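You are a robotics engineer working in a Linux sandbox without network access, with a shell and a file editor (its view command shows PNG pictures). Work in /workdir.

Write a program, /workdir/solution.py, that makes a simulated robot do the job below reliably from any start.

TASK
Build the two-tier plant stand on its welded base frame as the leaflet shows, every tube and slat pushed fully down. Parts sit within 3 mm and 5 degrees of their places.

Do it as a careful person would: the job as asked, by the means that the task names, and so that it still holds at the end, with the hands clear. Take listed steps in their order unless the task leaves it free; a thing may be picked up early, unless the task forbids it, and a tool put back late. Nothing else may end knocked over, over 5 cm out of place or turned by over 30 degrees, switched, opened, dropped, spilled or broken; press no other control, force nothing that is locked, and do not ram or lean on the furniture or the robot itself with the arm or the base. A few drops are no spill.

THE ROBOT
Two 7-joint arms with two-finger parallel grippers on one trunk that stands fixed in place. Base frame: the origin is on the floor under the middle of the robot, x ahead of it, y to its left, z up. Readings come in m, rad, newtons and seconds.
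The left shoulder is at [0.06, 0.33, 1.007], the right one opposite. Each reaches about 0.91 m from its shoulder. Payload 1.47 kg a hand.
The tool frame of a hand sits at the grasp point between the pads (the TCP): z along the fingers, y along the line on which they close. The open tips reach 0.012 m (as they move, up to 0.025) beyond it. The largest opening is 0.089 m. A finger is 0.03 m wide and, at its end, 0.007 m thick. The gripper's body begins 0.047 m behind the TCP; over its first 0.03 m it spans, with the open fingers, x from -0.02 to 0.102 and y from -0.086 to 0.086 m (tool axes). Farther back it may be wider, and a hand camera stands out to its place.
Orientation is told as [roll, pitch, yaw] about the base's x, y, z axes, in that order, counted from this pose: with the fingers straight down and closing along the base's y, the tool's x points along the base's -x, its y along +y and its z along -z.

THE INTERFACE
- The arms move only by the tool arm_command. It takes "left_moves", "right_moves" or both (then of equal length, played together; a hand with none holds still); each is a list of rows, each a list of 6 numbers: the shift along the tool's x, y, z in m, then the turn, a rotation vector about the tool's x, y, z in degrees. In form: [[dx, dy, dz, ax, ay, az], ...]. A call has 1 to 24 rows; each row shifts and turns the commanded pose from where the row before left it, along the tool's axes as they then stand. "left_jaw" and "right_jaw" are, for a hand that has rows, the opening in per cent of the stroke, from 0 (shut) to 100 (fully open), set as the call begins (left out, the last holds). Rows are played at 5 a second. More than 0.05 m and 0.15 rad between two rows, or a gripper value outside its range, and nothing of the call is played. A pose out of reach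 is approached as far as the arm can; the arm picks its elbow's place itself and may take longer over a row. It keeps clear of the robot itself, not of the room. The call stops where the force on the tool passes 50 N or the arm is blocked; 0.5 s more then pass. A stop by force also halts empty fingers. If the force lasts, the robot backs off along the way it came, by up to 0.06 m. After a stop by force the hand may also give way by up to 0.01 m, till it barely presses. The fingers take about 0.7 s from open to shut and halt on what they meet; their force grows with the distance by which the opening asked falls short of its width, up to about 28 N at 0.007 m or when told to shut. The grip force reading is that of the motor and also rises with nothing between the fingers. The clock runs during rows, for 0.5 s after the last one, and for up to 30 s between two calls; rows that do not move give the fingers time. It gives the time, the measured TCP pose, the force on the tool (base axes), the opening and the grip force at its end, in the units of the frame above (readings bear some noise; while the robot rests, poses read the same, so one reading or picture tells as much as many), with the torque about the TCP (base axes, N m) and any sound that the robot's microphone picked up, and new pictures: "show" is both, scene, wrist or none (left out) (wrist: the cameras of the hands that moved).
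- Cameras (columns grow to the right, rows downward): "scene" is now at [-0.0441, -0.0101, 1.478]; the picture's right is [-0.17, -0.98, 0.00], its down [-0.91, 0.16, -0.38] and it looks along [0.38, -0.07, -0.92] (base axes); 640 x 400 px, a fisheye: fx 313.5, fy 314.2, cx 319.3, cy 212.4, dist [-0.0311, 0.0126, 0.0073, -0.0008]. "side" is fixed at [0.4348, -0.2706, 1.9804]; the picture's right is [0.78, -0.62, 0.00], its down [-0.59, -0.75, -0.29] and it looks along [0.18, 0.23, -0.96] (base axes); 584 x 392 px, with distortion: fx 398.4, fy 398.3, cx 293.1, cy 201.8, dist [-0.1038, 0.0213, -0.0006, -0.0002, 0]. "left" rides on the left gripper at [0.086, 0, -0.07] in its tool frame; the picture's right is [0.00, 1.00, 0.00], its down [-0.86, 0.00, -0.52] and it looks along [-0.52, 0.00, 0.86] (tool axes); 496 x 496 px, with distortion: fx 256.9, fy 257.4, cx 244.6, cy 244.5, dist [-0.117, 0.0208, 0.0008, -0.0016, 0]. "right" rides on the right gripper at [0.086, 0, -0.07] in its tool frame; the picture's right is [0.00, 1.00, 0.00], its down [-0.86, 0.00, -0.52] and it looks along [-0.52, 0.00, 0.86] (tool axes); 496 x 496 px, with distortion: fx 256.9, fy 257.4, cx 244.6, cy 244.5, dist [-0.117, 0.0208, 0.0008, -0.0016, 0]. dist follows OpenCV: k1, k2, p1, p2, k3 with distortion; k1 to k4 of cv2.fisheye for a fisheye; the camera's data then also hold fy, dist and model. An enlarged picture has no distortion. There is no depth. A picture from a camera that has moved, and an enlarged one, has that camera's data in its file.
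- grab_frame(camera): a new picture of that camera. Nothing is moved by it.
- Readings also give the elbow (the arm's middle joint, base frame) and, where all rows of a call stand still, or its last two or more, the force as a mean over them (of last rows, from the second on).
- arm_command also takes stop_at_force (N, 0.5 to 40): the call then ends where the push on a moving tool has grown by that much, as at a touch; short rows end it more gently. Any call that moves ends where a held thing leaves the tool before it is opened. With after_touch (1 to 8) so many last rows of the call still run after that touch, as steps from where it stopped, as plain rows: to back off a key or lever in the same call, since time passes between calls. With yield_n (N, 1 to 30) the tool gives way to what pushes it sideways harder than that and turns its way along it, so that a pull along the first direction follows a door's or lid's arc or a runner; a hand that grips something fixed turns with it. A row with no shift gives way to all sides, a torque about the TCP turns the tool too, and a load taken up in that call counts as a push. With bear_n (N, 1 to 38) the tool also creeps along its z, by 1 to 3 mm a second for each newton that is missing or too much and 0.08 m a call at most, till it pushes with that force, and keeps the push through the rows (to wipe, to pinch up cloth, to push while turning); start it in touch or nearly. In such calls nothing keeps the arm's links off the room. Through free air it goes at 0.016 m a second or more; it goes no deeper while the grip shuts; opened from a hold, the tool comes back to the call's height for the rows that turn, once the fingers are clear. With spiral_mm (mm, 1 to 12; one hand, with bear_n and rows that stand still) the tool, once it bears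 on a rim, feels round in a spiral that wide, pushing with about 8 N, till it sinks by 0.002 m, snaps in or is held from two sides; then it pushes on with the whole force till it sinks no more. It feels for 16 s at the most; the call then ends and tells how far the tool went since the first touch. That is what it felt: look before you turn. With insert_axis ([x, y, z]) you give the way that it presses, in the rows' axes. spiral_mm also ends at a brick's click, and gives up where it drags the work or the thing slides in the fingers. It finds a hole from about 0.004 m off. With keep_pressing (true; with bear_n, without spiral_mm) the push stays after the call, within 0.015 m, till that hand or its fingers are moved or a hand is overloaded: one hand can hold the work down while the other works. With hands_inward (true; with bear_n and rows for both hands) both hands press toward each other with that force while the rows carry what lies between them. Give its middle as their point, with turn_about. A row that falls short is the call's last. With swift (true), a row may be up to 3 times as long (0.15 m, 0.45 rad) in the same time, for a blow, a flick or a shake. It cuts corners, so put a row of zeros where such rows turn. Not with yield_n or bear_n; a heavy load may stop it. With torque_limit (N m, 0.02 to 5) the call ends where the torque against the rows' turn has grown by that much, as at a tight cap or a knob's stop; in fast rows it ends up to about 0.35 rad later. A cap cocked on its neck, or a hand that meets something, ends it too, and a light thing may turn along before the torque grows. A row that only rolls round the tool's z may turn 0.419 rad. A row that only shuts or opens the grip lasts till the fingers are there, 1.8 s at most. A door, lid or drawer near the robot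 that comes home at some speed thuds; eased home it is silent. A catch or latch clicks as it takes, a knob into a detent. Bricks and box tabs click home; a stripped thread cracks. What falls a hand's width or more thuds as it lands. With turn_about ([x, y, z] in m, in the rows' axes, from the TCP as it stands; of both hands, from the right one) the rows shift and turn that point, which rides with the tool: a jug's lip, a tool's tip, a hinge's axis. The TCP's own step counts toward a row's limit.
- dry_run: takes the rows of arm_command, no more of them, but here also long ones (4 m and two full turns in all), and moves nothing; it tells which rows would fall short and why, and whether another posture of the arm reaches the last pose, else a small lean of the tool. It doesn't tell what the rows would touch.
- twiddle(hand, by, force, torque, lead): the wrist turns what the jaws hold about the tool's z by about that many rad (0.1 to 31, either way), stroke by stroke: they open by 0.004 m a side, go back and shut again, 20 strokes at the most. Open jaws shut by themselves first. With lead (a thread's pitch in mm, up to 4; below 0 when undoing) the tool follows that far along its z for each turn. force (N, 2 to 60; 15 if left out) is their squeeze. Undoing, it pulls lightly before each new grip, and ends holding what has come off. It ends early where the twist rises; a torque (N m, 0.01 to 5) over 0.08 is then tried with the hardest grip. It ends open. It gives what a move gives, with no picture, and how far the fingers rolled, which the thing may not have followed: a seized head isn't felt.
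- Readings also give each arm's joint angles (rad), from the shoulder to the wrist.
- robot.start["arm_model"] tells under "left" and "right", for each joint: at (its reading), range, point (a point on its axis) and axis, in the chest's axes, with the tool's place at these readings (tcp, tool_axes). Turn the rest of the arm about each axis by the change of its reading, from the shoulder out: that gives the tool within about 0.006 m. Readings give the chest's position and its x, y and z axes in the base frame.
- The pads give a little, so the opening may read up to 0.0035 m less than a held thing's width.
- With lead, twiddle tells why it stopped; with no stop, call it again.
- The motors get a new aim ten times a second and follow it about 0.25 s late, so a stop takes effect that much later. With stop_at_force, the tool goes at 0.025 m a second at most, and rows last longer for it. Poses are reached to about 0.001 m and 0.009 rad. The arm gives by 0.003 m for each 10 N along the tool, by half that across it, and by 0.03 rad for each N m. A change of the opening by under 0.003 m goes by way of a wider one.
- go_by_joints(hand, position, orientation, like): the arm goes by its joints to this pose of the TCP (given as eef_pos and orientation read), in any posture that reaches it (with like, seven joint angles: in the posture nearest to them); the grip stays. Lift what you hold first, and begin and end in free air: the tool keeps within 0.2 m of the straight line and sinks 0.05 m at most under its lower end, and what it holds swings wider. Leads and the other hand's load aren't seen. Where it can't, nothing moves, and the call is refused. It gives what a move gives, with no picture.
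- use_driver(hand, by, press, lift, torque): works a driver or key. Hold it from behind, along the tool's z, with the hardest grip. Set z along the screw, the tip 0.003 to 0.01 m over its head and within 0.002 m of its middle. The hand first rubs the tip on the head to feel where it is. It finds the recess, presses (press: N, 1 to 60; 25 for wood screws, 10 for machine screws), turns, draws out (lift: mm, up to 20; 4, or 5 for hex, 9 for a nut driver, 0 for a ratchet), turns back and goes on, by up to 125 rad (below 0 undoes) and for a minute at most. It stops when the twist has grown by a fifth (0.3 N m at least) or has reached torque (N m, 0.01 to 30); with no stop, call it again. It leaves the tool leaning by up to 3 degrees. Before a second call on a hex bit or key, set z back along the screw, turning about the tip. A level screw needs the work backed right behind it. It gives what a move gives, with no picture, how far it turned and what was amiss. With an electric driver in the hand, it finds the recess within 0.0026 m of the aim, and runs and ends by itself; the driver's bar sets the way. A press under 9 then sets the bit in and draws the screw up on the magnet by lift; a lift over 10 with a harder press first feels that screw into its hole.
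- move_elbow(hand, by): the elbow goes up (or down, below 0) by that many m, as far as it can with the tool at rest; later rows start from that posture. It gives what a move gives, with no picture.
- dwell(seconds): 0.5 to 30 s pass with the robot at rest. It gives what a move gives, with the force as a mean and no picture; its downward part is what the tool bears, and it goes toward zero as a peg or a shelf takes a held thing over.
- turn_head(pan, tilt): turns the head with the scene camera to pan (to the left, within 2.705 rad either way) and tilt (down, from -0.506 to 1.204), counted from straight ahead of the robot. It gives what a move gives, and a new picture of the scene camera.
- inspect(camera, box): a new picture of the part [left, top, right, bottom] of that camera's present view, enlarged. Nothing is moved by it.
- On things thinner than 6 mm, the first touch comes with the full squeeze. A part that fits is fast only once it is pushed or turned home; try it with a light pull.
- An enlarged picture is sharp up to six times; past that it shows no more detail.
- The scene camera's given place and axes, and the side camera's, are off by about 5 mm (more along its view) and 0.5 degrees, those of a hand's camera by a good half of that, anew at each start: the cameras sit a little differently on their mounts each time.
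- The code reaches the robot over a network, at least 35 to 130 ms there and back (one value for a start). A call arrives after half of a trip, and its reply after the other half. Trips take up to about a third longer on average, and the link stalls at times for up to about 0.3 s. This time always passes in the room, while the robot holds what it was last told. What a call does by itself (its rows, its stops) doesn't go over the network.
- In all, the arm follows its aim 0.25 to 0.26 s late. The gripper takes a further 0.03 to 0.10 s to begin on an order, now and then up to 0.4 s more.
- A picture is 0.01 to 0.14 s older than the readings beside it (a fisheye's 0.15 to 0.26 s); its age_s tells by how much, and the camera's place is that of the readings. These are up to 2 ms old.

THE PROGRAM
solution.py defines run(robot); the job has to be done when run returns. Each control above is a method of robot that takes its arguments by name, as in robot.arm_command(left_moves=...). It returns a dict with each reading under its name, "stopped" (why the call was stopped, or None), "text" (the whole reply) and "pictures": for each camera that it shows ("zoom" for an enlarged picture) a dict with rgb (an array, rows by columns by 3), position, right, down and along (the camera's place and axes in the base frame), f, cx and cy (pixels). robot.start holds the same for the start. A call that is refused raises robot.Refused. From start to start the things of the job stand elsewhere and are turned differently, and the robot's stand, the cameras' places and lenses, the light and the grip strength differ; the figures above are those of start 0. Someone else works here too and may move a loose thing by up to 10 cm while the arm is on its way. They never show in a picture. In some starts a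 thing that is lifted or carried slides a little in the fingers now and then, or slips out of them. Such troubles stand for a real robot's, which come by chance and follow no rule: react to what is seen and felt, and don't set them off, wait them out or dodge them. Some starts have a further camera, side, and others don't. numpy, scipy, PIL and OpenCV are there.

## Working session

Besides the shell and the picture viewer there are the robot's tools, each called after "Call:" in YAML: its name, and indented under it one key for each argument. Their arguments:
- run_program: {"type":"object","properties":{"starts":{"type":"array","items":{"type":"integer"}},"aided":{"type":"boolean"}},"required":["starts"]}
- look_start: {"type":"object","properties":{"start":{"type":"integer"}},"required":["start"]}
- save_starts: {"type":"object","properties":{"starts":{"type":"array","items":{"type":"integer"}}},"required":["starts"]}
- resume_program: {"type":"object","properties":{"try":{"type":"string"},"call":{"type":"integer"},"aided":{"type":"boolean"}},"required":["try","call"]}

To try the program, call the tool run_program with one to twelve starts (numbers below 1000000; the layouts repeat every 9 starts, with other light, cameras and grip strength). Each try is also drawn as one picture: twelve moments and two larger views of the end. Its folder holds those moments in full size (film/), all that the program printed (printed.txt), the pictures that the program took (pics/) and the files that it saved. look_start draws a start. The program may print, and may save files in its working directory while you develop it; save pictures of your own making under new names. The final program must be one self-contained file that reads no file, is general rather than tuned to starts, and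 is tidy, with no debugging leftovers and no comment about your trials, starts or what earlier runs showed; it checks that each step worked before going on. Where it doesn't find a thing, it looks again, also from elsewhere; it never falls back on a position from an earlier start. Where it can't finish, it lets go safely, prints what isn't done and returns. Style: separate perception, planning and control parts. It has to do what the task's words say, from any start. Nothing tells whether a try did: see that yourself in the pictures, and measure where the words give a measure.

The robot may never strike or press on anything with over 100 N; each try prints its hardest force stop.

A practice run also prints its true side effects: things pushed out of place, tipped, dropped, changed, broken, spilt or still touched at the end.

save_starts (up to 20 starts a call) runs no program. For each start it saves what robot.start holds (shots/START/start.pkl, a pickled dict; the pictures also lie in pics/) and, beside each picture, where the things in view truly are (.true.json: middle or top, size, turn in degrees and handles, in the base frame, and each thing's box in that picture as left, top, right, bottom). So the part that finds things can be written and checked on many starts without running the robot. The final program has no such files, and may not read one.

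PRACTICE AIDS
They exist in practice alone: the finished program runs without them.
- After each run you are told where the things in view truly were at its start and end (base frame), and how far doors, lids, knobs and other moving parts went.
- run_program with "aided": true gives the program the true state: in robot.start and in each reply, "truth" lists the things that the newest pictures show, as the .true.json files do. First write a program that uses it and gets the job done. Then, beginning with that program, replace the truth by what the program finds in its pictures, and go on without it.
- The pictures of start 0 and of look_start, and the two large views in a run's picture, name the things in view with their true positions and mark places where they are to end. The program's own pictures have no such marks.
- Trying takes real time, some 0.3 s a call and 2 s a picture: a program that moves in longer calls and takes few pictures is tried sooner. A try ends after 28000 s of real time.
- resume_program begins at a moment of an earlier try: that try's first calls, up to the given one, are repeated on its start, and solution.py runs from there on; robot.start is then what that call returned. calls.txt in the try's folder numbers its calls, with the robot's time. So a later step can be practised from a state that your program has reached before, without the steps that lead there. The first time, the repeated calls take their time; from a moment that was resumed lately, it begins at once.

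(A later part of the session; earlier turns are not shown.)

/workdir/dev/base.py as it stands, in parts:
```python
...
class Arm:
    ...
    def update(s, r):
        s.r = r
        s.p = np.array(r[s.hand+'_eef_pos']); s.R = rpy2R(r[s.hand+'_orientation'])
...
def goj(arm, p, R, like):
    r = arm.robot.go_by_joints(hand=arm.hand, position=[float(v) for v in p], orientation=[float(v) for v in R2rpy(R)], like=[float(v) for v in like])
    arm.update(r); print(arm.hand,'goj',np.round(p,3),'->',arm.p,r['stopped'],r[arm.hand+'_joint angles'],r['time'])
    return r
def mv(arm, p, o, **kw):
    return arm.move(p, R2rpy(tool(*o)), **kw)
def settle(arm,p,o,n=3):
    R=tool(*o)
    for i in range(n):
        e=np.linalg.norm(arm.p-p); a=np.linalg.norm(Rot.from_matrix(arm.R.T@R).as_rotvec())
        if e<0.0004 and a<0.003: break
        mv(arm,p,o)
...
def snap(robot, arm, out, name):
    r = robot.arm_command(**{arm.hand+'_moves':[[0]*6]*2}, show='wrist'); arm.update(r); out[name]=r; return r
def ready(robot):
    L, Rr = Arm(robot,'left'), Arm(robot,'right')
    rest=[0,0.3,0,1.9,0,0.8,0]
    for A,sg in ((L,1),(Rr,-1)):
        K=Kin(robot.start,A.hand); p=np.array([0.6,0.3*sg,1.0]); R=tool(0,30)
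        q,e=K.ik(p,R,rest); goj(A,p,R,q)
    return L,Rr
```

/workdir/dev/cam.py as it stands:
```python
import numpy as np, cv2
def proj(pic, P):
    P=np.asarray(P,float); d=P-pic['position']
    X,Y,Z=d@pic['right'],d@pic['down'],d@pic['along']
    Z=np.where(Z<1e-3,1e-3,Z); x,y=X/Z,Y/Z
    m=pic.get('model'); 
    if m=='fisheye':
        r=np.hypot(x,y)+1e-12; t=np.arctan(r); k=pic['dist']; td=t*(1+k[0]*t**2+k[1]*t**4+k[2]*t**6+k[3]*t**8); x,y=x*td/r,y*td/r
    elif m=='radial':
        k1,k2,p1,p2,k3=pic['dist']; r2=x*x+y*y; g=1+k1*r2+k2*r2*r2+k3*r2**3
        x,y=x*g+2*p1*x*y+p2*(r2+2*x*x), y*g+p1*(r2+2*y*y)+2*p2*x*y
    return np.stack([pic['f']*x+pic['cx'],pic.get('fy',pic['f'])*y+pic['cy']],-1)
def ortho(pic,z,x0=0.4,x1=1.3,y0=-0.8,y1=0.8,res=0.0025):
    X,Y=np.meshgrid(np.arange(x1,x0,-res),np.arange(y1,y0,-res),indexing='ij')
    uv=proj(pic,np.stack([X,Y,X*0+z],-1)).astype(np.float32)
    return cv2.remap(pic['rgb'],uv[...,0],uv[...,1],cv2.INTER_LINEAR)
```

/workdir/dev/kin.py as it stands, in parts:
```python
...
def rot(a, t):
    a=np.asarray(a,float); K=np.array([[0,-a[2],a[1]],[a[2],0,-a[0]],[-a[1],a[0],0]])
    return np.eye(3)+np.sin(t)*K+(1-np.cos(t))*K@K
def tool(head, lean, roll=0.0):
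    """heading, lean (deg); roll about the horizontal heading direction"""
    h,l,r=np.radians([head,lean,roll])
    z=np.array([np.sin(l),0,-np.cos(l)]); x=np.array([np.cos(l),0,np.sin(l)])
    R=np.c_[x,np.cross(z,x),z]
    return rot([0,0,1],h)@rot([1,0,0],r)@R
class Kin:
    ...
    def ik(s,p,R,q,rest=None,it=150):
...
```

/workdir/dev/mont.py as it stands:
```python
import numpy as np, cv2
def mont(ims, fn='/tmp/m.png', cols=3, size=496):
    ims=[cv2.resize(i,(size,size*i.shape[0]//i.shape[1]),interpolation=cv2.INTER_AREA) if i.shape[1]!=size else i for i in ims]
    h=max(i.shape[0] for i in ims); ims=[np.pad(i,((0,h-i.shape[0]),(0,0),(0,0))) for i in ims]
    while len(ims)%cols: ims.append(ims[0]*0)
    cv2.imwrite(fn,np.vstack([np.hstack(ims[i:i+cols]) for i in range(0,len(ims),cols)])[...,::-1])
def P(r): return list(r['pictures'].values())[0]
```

```bash
cd /workdir
cat > dev/t1.py <<'EOF'
REST=[0,0.6,0,1.6,0,0.6,0]
def Rz(a): return rot([0,0,1],np.radians(a))
def run(robot):
    out = {}
    try: go(robot,out)
    finally: pickle.dump(out, open('explore.pkl','wb'))
def go(robot,out):
    L,Rr=ready(robot)
    KK={h:Kin(robot.start,h) for h in('left','right')}
    def jump(A,p,o):
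        R=tool(*o); q,e=KK[A.hand].ik(np.array(p),R,REST); goj(A,p,R,q)
    def truth(name,near):
        r=robot.grab_frame(camera='side')
        c=[t for t in r['truth'] if name in t['name']]
        t=min(c,key=lambda t:np.linalg.norm(np.array(t['centre'])-near)); print('TRUTH',t['name'],t['centre'],t['yaw'],t['tilt']); return t
    T=robot.start['truth']
    jump(L,[0.675,0.0,0.85],(-90,30)); mv(L,[0.675,0.0,0.81],(-90,30),jaw=45); mv(L,[0.675,0.0,0.772],(-90,30),stop_at_force=5)
    mv(L,L.p,(-90,30),jaw=0); mv(L,[0.572,0.0,0.772],(-90,30),step=0.008); mv(L,L.p,(-90,30),jaw=45); mv(L,[0.58,0,0.88],(-90,30))
    mv(L,[0.6,0.3,0.95],(-45,30))
    def frame():
        t=truth('frame',[0.65,0,0.76]); return np.array(t['centre'][:2]+[0.74]), t['yaw']+90
    def carry_place(A,name,p,o,depth,force=12):
        p=np.array(p)
        mv(A,p+[0,0,depth+0.03],o,step=0.03); mv(A,p+[0,0,depth+0.006],o); settle(A,p+[0,0,depth+0.006],o); snap(robot,A,out,name+'_hover')
        r=mv(A,p-[0,0,0.006],o,stop_at_force=force,step=0.003); print('PLACE',name,np.round((A.p-p)*1000,1),r[A.hand+'_force'],r['stopped'],[l for l in r['text'].split('\n') if 'sound' in l or 'heard' in l or 'click' in l])
        if A.p[2]-p[2]>0.002:
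            r=robot.arm_command(**{A.hand+'_moves':[[0]*6]*3},bear_n=20,spiral_mm=5,insert_axis=[float(v) for v in A.R.T@[0,0,-1]]); A.update(r); print('SPIRAL',np.round((A.p-p)*1000,1),r['text'])
        snap(robot,A,out,name+'_in')
        mv(A,A.p,o,jaw=44 if 'slat' in name else 36); mv(A,A.p+[0,0,0.07],o); snap(robot,A,out,name+'_after')
    def pick(A,name,g,o,jaw,lift,high):
        jump(A,g+[0,0,high],o); mv(A,g+[0,0,0.045],o,jaw=jaw); settle(A,g+[0,0,0.045],o); snap(robot,A,out,name+'_pre')
        mv(A,g,o,stop_at_force=5); off=A.p-g
        mv(A,A.p,o,jaw=0); r=mv(A,A.p+[0,0,0.02],o,step=0.005); print('GRIP',name,np.round(off*1000,1),r[A.hand+'_grip_width'],r[A.hand+'_force']); mv(A,[g[0],g[1],lift],o,step=0.03)
        return off
    slats=sorted([t for t in T if 'slat' in t['name']],key=lambda t:t['centre'][1])
    def slat(A,t,dx,z,name,lean):
        sg=1 if A is L else -1
        l=np.radians(lean); h=0.025*np.cos(l)+0.015*np.sin(l)+0.002
        c=np.array(t['centre'][:2]+[0.74]); g=c+Rz(t['yaw'])@[-0.005,0,h]
        F,fy=frame()
        off=pick(A,name,g,(t['yaw'],lean),45,z+0.1,0.15 if z<0.8 else 0.22)
        off=Rz(-t['yaw'])@off; off[1]=0
        p=np.r_[F[:2],z]+Rz(fy)@[dx,0,0]+Rz(fy-90*sg)@(np.array([-0.005,0,h])+off)
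        mv(A,[p[0],p[1]+0.05*sg,z+0.1],(fy-90*sg,lean),step=0.03)
        carry_place(A,name,p,(fy-90*sg,lean),0.012)
        mv(A,[0.6,0.25*sg,1.0],(-45*sg,30)); truth('slat',p)
    for t,dx in zip(slats[2:5],(0.046,0,-0.046)): slat(L,t,dx,0.764,'slat%d'%(dx*1000),30)
    jump(L,[0.55,0.35,1.0],(0,30))
    tubes=sorted([t for t in T if 'upright' in t['name']],key=lambda t:t['centre'][0])
    for i,(t,(a,b)) in enumerate(zip(tubes,((1,1),(1,-1),(-1,1),(-1,-1)))):
        lean=40 if (a,b)==(1,1) else 30; hd=t['yaw']+90; F,fy=frame()
        rel=np.array([0,0,0.098])-0.012*tool(0,lean)[:,2]
        g=np.array(t['centre'][:2]+[0.748])+Rz(hd)@rel
        off=pick(Rr,'tube%d'%i,g,(hd,lean),40,1.02,0.12); off=Rz(-hd)@off; off[1]=0
        p=F+Rz(fy)@(np.array([a*0.08,b*0.1,0.024])+rel+off)
        mv(Rr,[p[0],p[1],1.02],(fy,lean),step=0.03)
        carry_place(Rr,'tube%d'%i,p,(fy,lean),0.024)
        mv(Rr,[0.55,-0.3,1.0],(0,30)); truth('upright',p)
    rails=sorted([t for t in T if 'rail' in t['name']],key=lambda t:-t['centre'][1])
    for i,(t,b) in enumerate(zip(rails,(1,-1))):
        lean=30; hd=t['yaw']+90; F,fy=frame(); rel=np.array([-0.005,0,0.024])
        g=np.array(t['centre'][:2]+[0.772])+Rz(hd)@rel
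        off=pick(Rr,'rail%d'%i,g,(hd,lean),40,0.98,0.15); off=Rz(-hd)@off; off[1]=0
        p=F+Rz(fy)@(np.array([0,b*0.1,0.144])+rel+off)
        mv(Rr,[p[0],p[1],0.98],(fy,lean),step=0.03)
        carry_place(Rr,'rail%d'%i,p,(fy,lean),0.024)
        mv(Rr,[0.55,-0.3,1.0],(0,30)); truth('rail',p)
    slat(L,slats[5],0.069,0.904,'slatT0',38); slat(L,slats[6],0.023,0.904,'slatT1',30); jump(L,[0.55,0.35,1.0],(0,30))
    slat(Rr,slats[1],-0.023,0.904,'slatT2',30); slat(Rr,slats[0],-0.069,0.904,'slatT3',30)
EOF
cat dev/base.py dev/kin.py dev/cam.py dev/t1.py > solution.py
```

```text
(no output)
```

Call:
run_program:
  starts: [2]
  aided: true

```text
start 2: the program ran to its end; ended at 464 s after 336 calls; force stops 0; side effects: none; picture: runs/005_start2/film.png
truly, at the start (base frame, m): upright tube middle [0.565, -0.207, 0.808], turned -91.0 degrees; upright tube middle [0.564, -0.271, 0.808], turned -91.0 degrees; upright tube middle [0.617, -0.208, 0.808], turned -91.0 degrees; upright tube middle [0.616, -0.272, 0.808], turned -91.0 degrees; top rail middle [0.733, -0.211, 0.776], turned -91.0 degrees; top rail middle [0.732, -0.275, 0.776], turned -91.0 degrees; wooden slat middle [0.758, 0.172, 0.747], turned -12.0 degrees; wooden slat middle [0.753, 0.245, 0.747], turned -1.0 degrees; wooden slat middle [0.717, 0.315, 0.747], turned -6.0 degrees; wooden slat middle [0.75, 0.379, 0.747], turned -3.0 degrees; wooden slat middle [0.707, 0.446, 0.747], turned -8.0 degrees; wooden slat middle [0.795, -0.345, 0.747], turned -1.0 degrees; wooden slat middle [0.644, -0.426, 0.747], turned 9.0 degrees; workshop door middle [0.0, -0.727, 1.023], turned to 0.0 degrees (shut 0.0, open 95.0)
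truly, at the end (base frame, m): upright tube middle [0.734, -0.098, 0.824], turned -90.0 degrees; upright tube middle [0.734, 0.102, 0.824], turned -90.0 degrees; upright tube middle [0.574, -0.099, 0.824], turned -90.0 degrees; upright tube middle [0.574, 0.102, 0.824], turned -90.0 degrees; top rail middle [0.654, 0.102, 0.888], turned -90.0 degrees; top rail middle [0.654, -0.098, 0.888], turned -90.0 degrees; wooden slat middle [0.701, 0.002, 0.771], turned -90.0 degrees; wooden slat middle [0.655, 0.002, 0.771], turned -90.0 degrees; wooden slat middle [0.609, 0.001, 0.771], turned -90.0 degrees; wooden slat middle [0.724, 0.002, 0.911], turned -90.0 degrees; wooden slat middle [0.697, 0.351, 0.747], turned -22.0 degrees; wooden slat middle [0.631, 0.002, 0.911], turned 90.0 degrees; wooden slat middle [0.585, 0.002, 0.912], turned 90.0 degrees; wooden parts holder middle [0.686, -0.243, 0.751], turned -91.0 degrees; welded base frame middle [0.654, 0.002, 0.764], turned -90.0 degrees
truly, parts that move: workshop door turns from 0 (shut) to 95 (open) degrees: 0 at the start, 0 to 0 on the way, 0 at the end
3  1.1] 0.0301 [0.7, -0.6, -0.2]
right to [ 0.6391 -0.4268  1.004 ] [ 0.     0.524 -2.985] -> [ 0.6391 -0.427   1.0038] [-0.009, 0.52, -2.995] None [-0.3, -0.3, 0.1] [-0.148, 0.068, -0.058, 2.039, 0.346, 0.572, -0.602] [0.1305, -0.3439, 1.2983] 445.7
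right to [ 0.585  -0.0534  1.004 ] [ 0.     0.524 -1.571] -> [ 0.5871 -0.0542  1.0027] [0.002, 0.522, -1.573] None [-0.2, 0.0, -0.1] [0.101, 0.276, 0.25, 1.705, 0.496, 1.038, -1.461] [0.1885, -0.3047, 1.2735] 448.9
right to [ 0.585  -0.0034  0.9783] [ 0.     0.524 -1.571] -> [ 0.5836 -0.0028  0.9793] [0.002, 0.522, -1.564] None [0.0, 0.8, 0.1] [0.175, 0.349, 0.281, 1.684, 0.471, 0.948, -1.395] [0.2028, -0.2915, 1.2665] 449.9
right to [ 0.585  -0.0034  0.9543] [ 0.     0.524 -1.571] -> [ 0.5848 -0.0019  0.9535] [0.002, 0.523, -1.567] None [0.4, -0.1, 0.0] [0.175, 0.377, 0.284, 1.717, 0.483, 0.888, -1.421] [0.2079, -0.288, 1.2597] 450.8
right to [ 0.585  -0.0034  0.9543] [ 0.     0.524 -1.571] -> [ 0.5848 -0.0041  0.9542] [0.002, 0.521, -1.571] None [0.0, 0.2, -1.0] [0.173, 0.372, 0.283, 1.724, 0.483, 0.888, -1.419] [0.2073, -0.2895, 1.2597] 451.6
right to [ 0.585  -0.0034  0.9543] [ 0.     0.524 -1.571] -> [ 0.5848 -0.0039  0.954 ] [0.002, 0.521, -1.571] None [-0.3, -0.5, -1.4] [0.173, 0.372, 0.283, 1.724, 0.483, 0.888, -1.419] [0.2076, -0.2868, 1.2646] 452.5
right to [ 0.585  -0.0034  0.9543] [ 0.     0.524 -1.571] -> [ 0.5846 -0.0036  0.9539] [-0.007, 0.532, -1.576] None [0.2, 0.5, -0.7] [0.168, 0.375, 0.286, 1.721, 0.494, 0.895, -1.426] [0.2114, -0.2897, 1.2585] 453.3
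right to [ 0.585  -0.0034  0.9303] [ 0.     0.524 -1.571] -> [ 0.5854 -0.0035  0.9361] [0.005, 0.523, -1.569] None [-1.2, -1.4, 8.1] [0.173, 0.394, 0.288, 1.745, 0.492, 0.846, -1.442] [0.2135, -0.2863, 1.2577] 456.6
PLACE slatT3 [ 0.4 -0.1 -0.2] [-1.2, -1.4, 8.1] None []
right to [ 0.5854 -0.0035  0.9361] [ 0.     0.524 -1.571] -> [ 0.5858 -0.0036  0.9343] [0.014, 0.526, -1.564] None [-1.0, -0.7, 5.0] [0.171, 0.393, 0.29, 1.754, 0.496, 0.833, -1.45] [0.2135, -0.2863, 1.2577] 459.4
right to [ 0.5858 -0.0036  1.0043] [ 0.     0.524 -1.571] -> [ 0.5861 -0.0045  0.9999] [-0.023, 0.52, -1.583] None [-0.3, 0.3, -0.1] [0.166, 0.351, 0.283, 1.621, 0.452, 1.021, -1.351] [0.2061, -0.2893, 1.2637] 460.8
right to [ 0.6  -0.25  1.  ] [ 0.     0.524 -2.356] -> [ 0.5989 -0.2494  0.9987] [0.002, 0.531, -2.354] None [0.7, -0.4, 0.2] [-0.04, -0.017, 0.089, 2.119, 0.552, 0.707, -1.101] [0.109, -0.3262, 1.2998] 463.9
TRUTH wooden slat [0.585, 0.002, 0.912] 90.0 0
```

```bash
cd /workdir; cat runs/005_start2/printed.txt | grep -E "TRUTH|PLACE|GRIP|SPIRAL|felt|spiral|sound|heard|blocked"  | cut -c1-220
```

```text
TRUTH welded base frame [0.654, 0.002, 0.764] -90.0 0
GRIP slat46 [-0.4  0.2 -0.5] 0.0299 [-0.1, -0.2, -0.5]
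PLACE slat46 [ 0.6 -0.2  0.1] [-4.9, 1.9, 7.6] None []
TRUTH wooden slat [0.701, 0.002, 0.771] -90.0 0
TRUTH welded base frame [0.654, 0.002, 0.764] -90.0 0
GRIP slat0 [0.1 0.6 0.4] 0.0301 [-0.2, -0.1, -0.1]
PLACE slat0 [ 0.2 -0.3  0.2] [-0.3, 1.0, 0.0] stopped in row 9 (left hand): the force on the tool changed by as much as was asked; the commanded pose now lies on the row's line, as far along as the tool got []
TRUTH wooden slat [0.654, 0.001, 0.771] -90.0 0
TRUTH welded base frame [0.654, 0.002, 0.764] -90.0 0
GRIP slat-46 [ 1.  -0.3  0.9] 0.03 [-0.5, -0.4, -0.8]
PLACE slat-46 [ 0.9 -0.3 -0.9] [-3.4, 3.6, 8.6] None []
TRUTH wooden slat [0.609, 0.001, 0.771] -90.0 0
TRUTH welded base frame [0.654, 0.002, 0.764] -90.0 0
GRIP tube0 [ 1.3 -0.9  0.4] 0.0199 [0.1, 0.2, -1.0]
PLACE tube0 [0.2 0.6 0.1] [-0.4, -4.3, 5.8] None []
TRUTH upright tube [0.734, 0.102, 0.824] -90.0 0
TRUTH welded base frame [0.654, 0.002, 0.764] -90.0 0
GRIP tube1 [ 0.5 -0.3 -0.2] 0.0202 [-0.8, 1.3, -0.6]
PLACE tube1 [0.3 0.3 0.2] [-2.5, -1.7, 5.6] None []
TRUTH upright tube [0.734, -0.098, 0.824] -90.0 0
TRUTH welded base frame [0.654, 0.002, 0.764] -90.0 0
GRIP tube2 [-0.1 -0.8 -0.5] 0.02 [0.1, 0.4, -0.9]
PLACE tube2 [ 0.5 -0.2 -0.2] [-1.1, -2.2, 6.2] None []
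TRUTH upright tube [0.574, 0.102, 0.824] -90.0 0
TRUTH welded base frame [0.654, 0.002, 0.764] -90.0 0
GRIP tube3 [-0.   0.6 -0.8] 0.0201 [0.4, -0.5, -1.5]
PLACE tube3 [-0.3  0.6 -0.2] [0.6, -0.8, 5.4] None []
TRUTH upright tube [0.574, -0.099, 0.824] -90.0 0
TRUTH welded base frame [0.654, 0.002, 0.764] -90.0 0
GRIP rail0 [ 0.1 -0.4  0.1] 0.0198 [0.3, -0.3, -2.2]
PLACE rail0 [-0.3  0.5 -0.1] [1.7, -0.2, 3.7] None []
TRUTH top rail [0.654, 0.102, 0.888] -90.0 0
TRUTH welded base frame [0.654, 0.002, 0.764] -90.0 0
GRIP rail1 [ 1.8 -0.1 -0.3] 0.02 [0.6, -0.4, -1.8]
PLACE rail1 [0.9 0.3 0.2] [-0.9, -0.8, 6.5] None []
TRUTH top rail [0.654, -0.098, 0.888] -90.0 0
TRUTH welded base frame [0.654, 0.002, 0.764] -90.0 0
GRIP slatT0 [-0.1  0.3 -1. ] 0.0298 [0.3, -0.4, -0.5]
PLACE slatT0 [ 0.1 -0.9  0.6] [-2.2, 0.3, 7.1] None []
TRUTH wooden slat [0.723, 0.002, 0.911] -90.0 0
TRUTH welded base frame [0.654, 0.002, 0.764] -90.0 0
GRIP slatT1 [ 0.8  0.3 -0.9] 0.03 [-1.5, 0.0, -0.3]
PLACE slatT1 [-0.8 -0.1 -5.7] [-0.2, 0.1, -0.1] None []
TRUTH wooden slat [0.724, 0.002, 0.911] -90.0 0
TRUTH welded base frame [0.654, 0.002, 0.764] -90.0 0
GRIP slatT2 [-0.8  1.4 -1. ] 0.0298 [-0.2, -0.6, -0.8]
PLACE slatT2 [ 0.9  0.6 -0. ] [-1.1, -1.9, 6.7] None []
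TRUTH wooden slat [0.632, 0.003, 0.912] 90.0 0
TRUTH welded base frame [0.654, 0.002, 0.764] -90.0 0
GRIP slatT3 [-0.5  0.3  1.1] 0.0301 [0.7, -0.6, -0.2]
PLACE slatT3 [ 0.4 -0.1 -0.2] [-1.2, -1.4, 8.1] None []
TRUTH wooden slat [0.585, 0.002, 0.912] 90.0 0
```

```bash
cd /workdir
grep -A14 "GRIP slatT1" runs/005_start2/printed.txt | cut -c1-200; python3 -c "
import sys; sys.path.insert(0,'dev')
from mont import *
import pickle
d=pickle.load(open('runs/005_start2/explore.pkl','rb'))
ks='slat46_pre slat46_hover slat-46_hover slat-46_after tube0_pre tube0_hover tube3_hover tube3_after rail0_pre rail0_hover rail1_hover rail1_after slatT0_hover slatT0_after slatT3_hover slatT3_after'.split()
mont([P(d[k])['rgb'] for k in ks],cols=4,size=440)
print(d['slatT1_hover']['text'])
"
```

```text
GRIP slatT1 [ 0.8  0.3 -0.9] 0.03 [-1.5, 0.0, -0.3]
left to [0.702  0.4467 1.004 ] [0.    0.524 3.002] -> [0.7012 0.4479 1.0045] [0.0, 0.523, 3.002] None [0.4, 0.2, -0.4] [-0.286, 0.274, 0.073, 1.777, 0.274, 0.614, -0.546] [0.1871, 0.3614, 1.275] 372.1
left to [0.677  0.0563 1.004 ] [0.    0.524 1.571] -> [0.6873 0.2456 1.0039] [0.004, 0.532, 2.276] stopped in row 9 (left hand): the held thing left the tool; the commanded pose is now the measured on
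left to [0.677  0.0063 0.9763] [0.    0.524 1.571] -> [0.6794 0.0122 0.9756] [0.002, 0.52, 1.581] None [-0.4, -0.4, 0.7] [0.045, 0.71, 0.456, 1.196, 0.213, 1.096, -1.269] [0.2856, 0.2955, 1.1963] 377.
left to [0.677  0.0063 0.9523] [0.    0.524 1.571] -> [0.6772 0.0063 0.954 ] [-0.002, 0.522, 1.566] None [0.2, -0.8, 0.0] [0.049, 0.726, 0.459, 1.234, 0.213, 1.045, -1.292] [0.2875, 0.2962, 1.1952] 37
left to [0.677  0.0063 0.9523] [0.    0.524 1.571] -> [0.6764 0.0065 0.9513] [-0.002, 0.52, 1.566] None [0.4, 0.1, -0.5] [0.047, 0.723, 0.461, 1.246, 0.215, 1.037, -1.295] [0.2882, 0.2944, 1.1953] 380
left to [0.677  0.0063 0.9523] [0.    0.524 1.571] -> [0.6773 0.0064 0.9524] [-0.002, 0.529, 1.574] None [1.1, -0.6, -0.9] [0.044, 0.721, 0.463, 1.25, 0.222, 1.03, -1.292] [0.2894, 0.2942, 1.1954] 380
left to [0.677  0.0063 0.9523] [0.    0.524 1.571] -> [0.6773 0.0065 0.9523] [-0.002, 0.529, 1.574] None [0.9, -0.1, -0.7] [0.044, 0.721, 0.463, 1.251, 0.222, 1.03, -1.293] [0.2894, 0.2942, 1.1954] 38
left to [0.677  0.0063 0.9283] [0.    0.524 1.571] -> [0.6762 0.0062 0.9286] [0.005, 0.523, 1.573] None [-0.2, 0.1, -0.1] [0.044, 0.744, 0.461, 1.279, 0.218, 0.993, -1.309] [0.2942, 0.2965, 1.1958] 38
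PLACE slatT1 [-0.8 -0.1 -5.7] [-0.2, 0.1, -0.1] None []
left to [0.6762 0.0061 0.9278] [0.    0.524 1.571] -> [0.6759 0.0059 0.9276] [0.005, 0.523, 1.573] None [-1.4, 0.3, -0.3] [0.044, 0.744, 0.461, 1.283, 0.22, 0.99, -1.311] [0.2942, 0.2965, 1.1958] 388.
left to [0.6759 0.0059 0.9976] [0.    0.524 1.571] -> [0.6753 0.0055 0.9985] [-0.004, 0.524, 1.567] None [0.6, -0.1, 0.5] [0.056, 0.696, 0.464, 1.155, 0.208, 1.14, -1.25] [0.2834, 0.295, 1.2014] 389.5
left to [0.6  0.25 1.  ] [0.    0.524 2.356] -> [0.6002 0.2501 1.0012] [0.0, 0.524, 2.354] None [0.8, -0.2, 0.3] [-0.286, -0.012, 0.332, 2.103, 0.543, 0.724, -1.093] [0.1073, 0.3259, 1.2992] 393.4
TRUTH wooden slat [0.724, 0.002, 0.911] -90.0 0
left goj [0.55 0.35 1.  ] -> [0.5504 0.3491 0.9996] None [-0.009, -0.264, -0.033, 2.431, 0.035, 0.447, -0.073] 395.6
time: 382.7
left_eef_pos: [0.6773, 0.0065, 0.9524]
left_orientation: [-0.002, 0.529, 1.574]
left_force: [1.2, 0.5, -0.5]
left_mean force: [-0.04, -0.06, 0.13]
left_moment: [-0.02, -0.01, 0.02]
left_grip_width: 0.0
left_finger_force: 22.3
left_joint angles: [0.044, 0.721, 0.463, 1.251, 0.222, 1.03, -1.293]
left_elbow: [0.2894, 0.2942, 1.1954]
right_eef_pos: [0.5502, -0.3014, 1.0025]
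right_orientation: [-0.002, 0.519, -3.138]
right_force: [0.2, -0.5, -0.9]
right_mean force: [-0.03, 0.07, 0.06]
right_moment: [0.0, -0.01, 0.0]
right_grip_width: 0.0315
right_finger_force: 0.0
right_joint angles: [0.286, -0.269, -0.22, 2.416, -0.185, 0.476, 0.197]
right_elbow: [0.0356, -0.35, 1.3016]
left joints allow a turn about the tool's z of: [2.094, -4.538]
chest position: [-0.0001, -0.0, 1.0071]
chest axes: [[1.0, 0.0, 0.0], [0.0, 1.0, 0.0], [0.0, 0.0, 1.0]]
head pan, tilt: [-0.075, 0.84]
```

View /tmp/m.png

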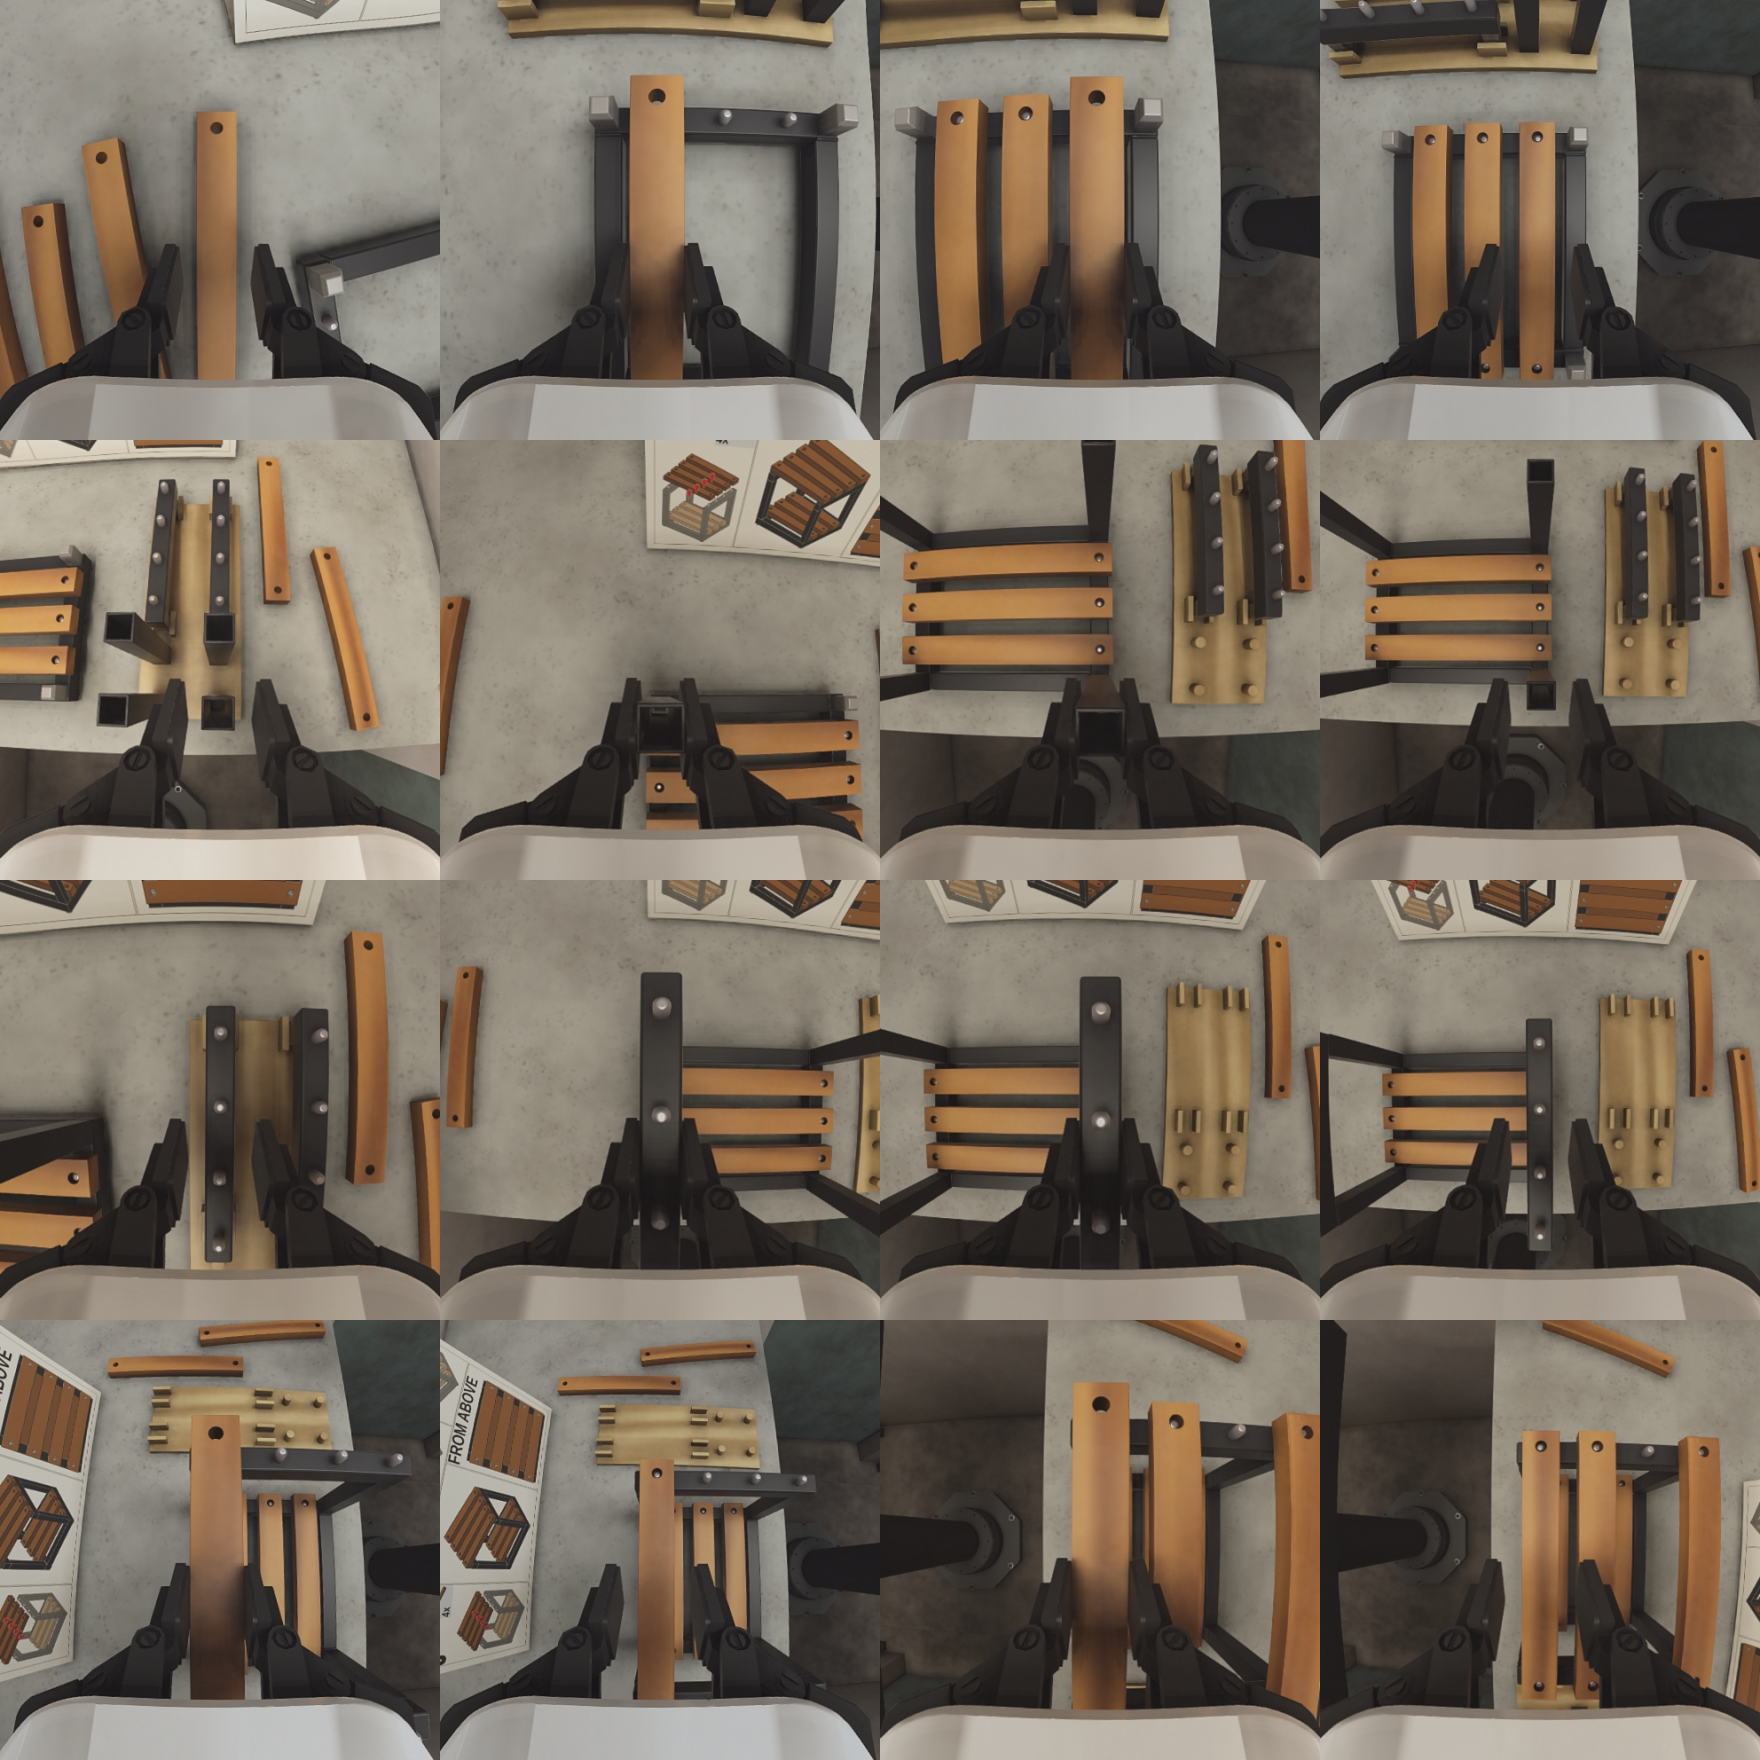

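```bash
cd /workdir
cat > dev/t2.py <<'EOF'
REST=[0,0.6,0,1.6,0,0.6,0]
def run(robot):
    out = {'start':robot.start}
    try: go(robot,out)
    finally: pickle.dump(out, open('explore.pkl','wb'))
def go(robot,out):
    L,Rr=Arm(robot,'left'),Arm(robot,'right')
    KK={h:Kin(robot.start,h) for h in('left','right')}
    def jump(A,p,o):
        R=tool(*o); q,e=KK[A.hand].ik(np.array(p),R,REST); goj(A,p,R,q)
    for A,s in((Rr,-1),(L,1)): jump(A,[0.56,0.33*s,1.05],(0,35))
    for A,s in((L,1),(Rr,-1)):
        for i,(p,o) in enumerate([((0.56,0.33*s,1.03),(0,35)),((0.70,0.38*s,1.0),(0,25)),((0.60,0.12*s,1.02),(0,35)),((0.70,0,0.91),(0,22)),((0.69,0.07*s,0.91),(-90*s,30)),((0.66,0.02*s,0.92),(-20*s,55))]):
            mv(A,p,o,jaw=0); snap(robot,A,out,A.hand[0]+str(i))
        mv(A,[0.6,0.1*s,1.02],(0,35)); mv(A,[0.56,0.33*s,1.05],(0,35))
    if len([t for t in robot.start['truth'] if t['name']=='wooden slat' and abs(t['centre'][0]-0.855)<0.002]):
        mv(L,[0.85,0.35,0.95],(0,40))
        for j in (0,22,34,45,60,100): mv(L,L.p,(0,40),jaw=j); snap(robot,L,out,'jaw%d'%j)
        mv(L,[0.62,0.1,1.1],(-45,20)); mv(L,[0.62,0.1,1.1],(-90,0))
        mv(Rr,[0.62,-0.12,1.1],(90,60))
        for j in (22,45,100):
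            mv(L,L.p,(-90,0),jaw=j); snap(robot,Rr,out,'gfront%d'%j)
        mv(L,[0.62,0.1,1.1],(0,0),jaw=45); snap(robot,Rr,out,'gside')
EOF
cat dev/base.py dev/kin.py dev/cam.py dev/t2.py > solution.py
```

```text
(no output)
```

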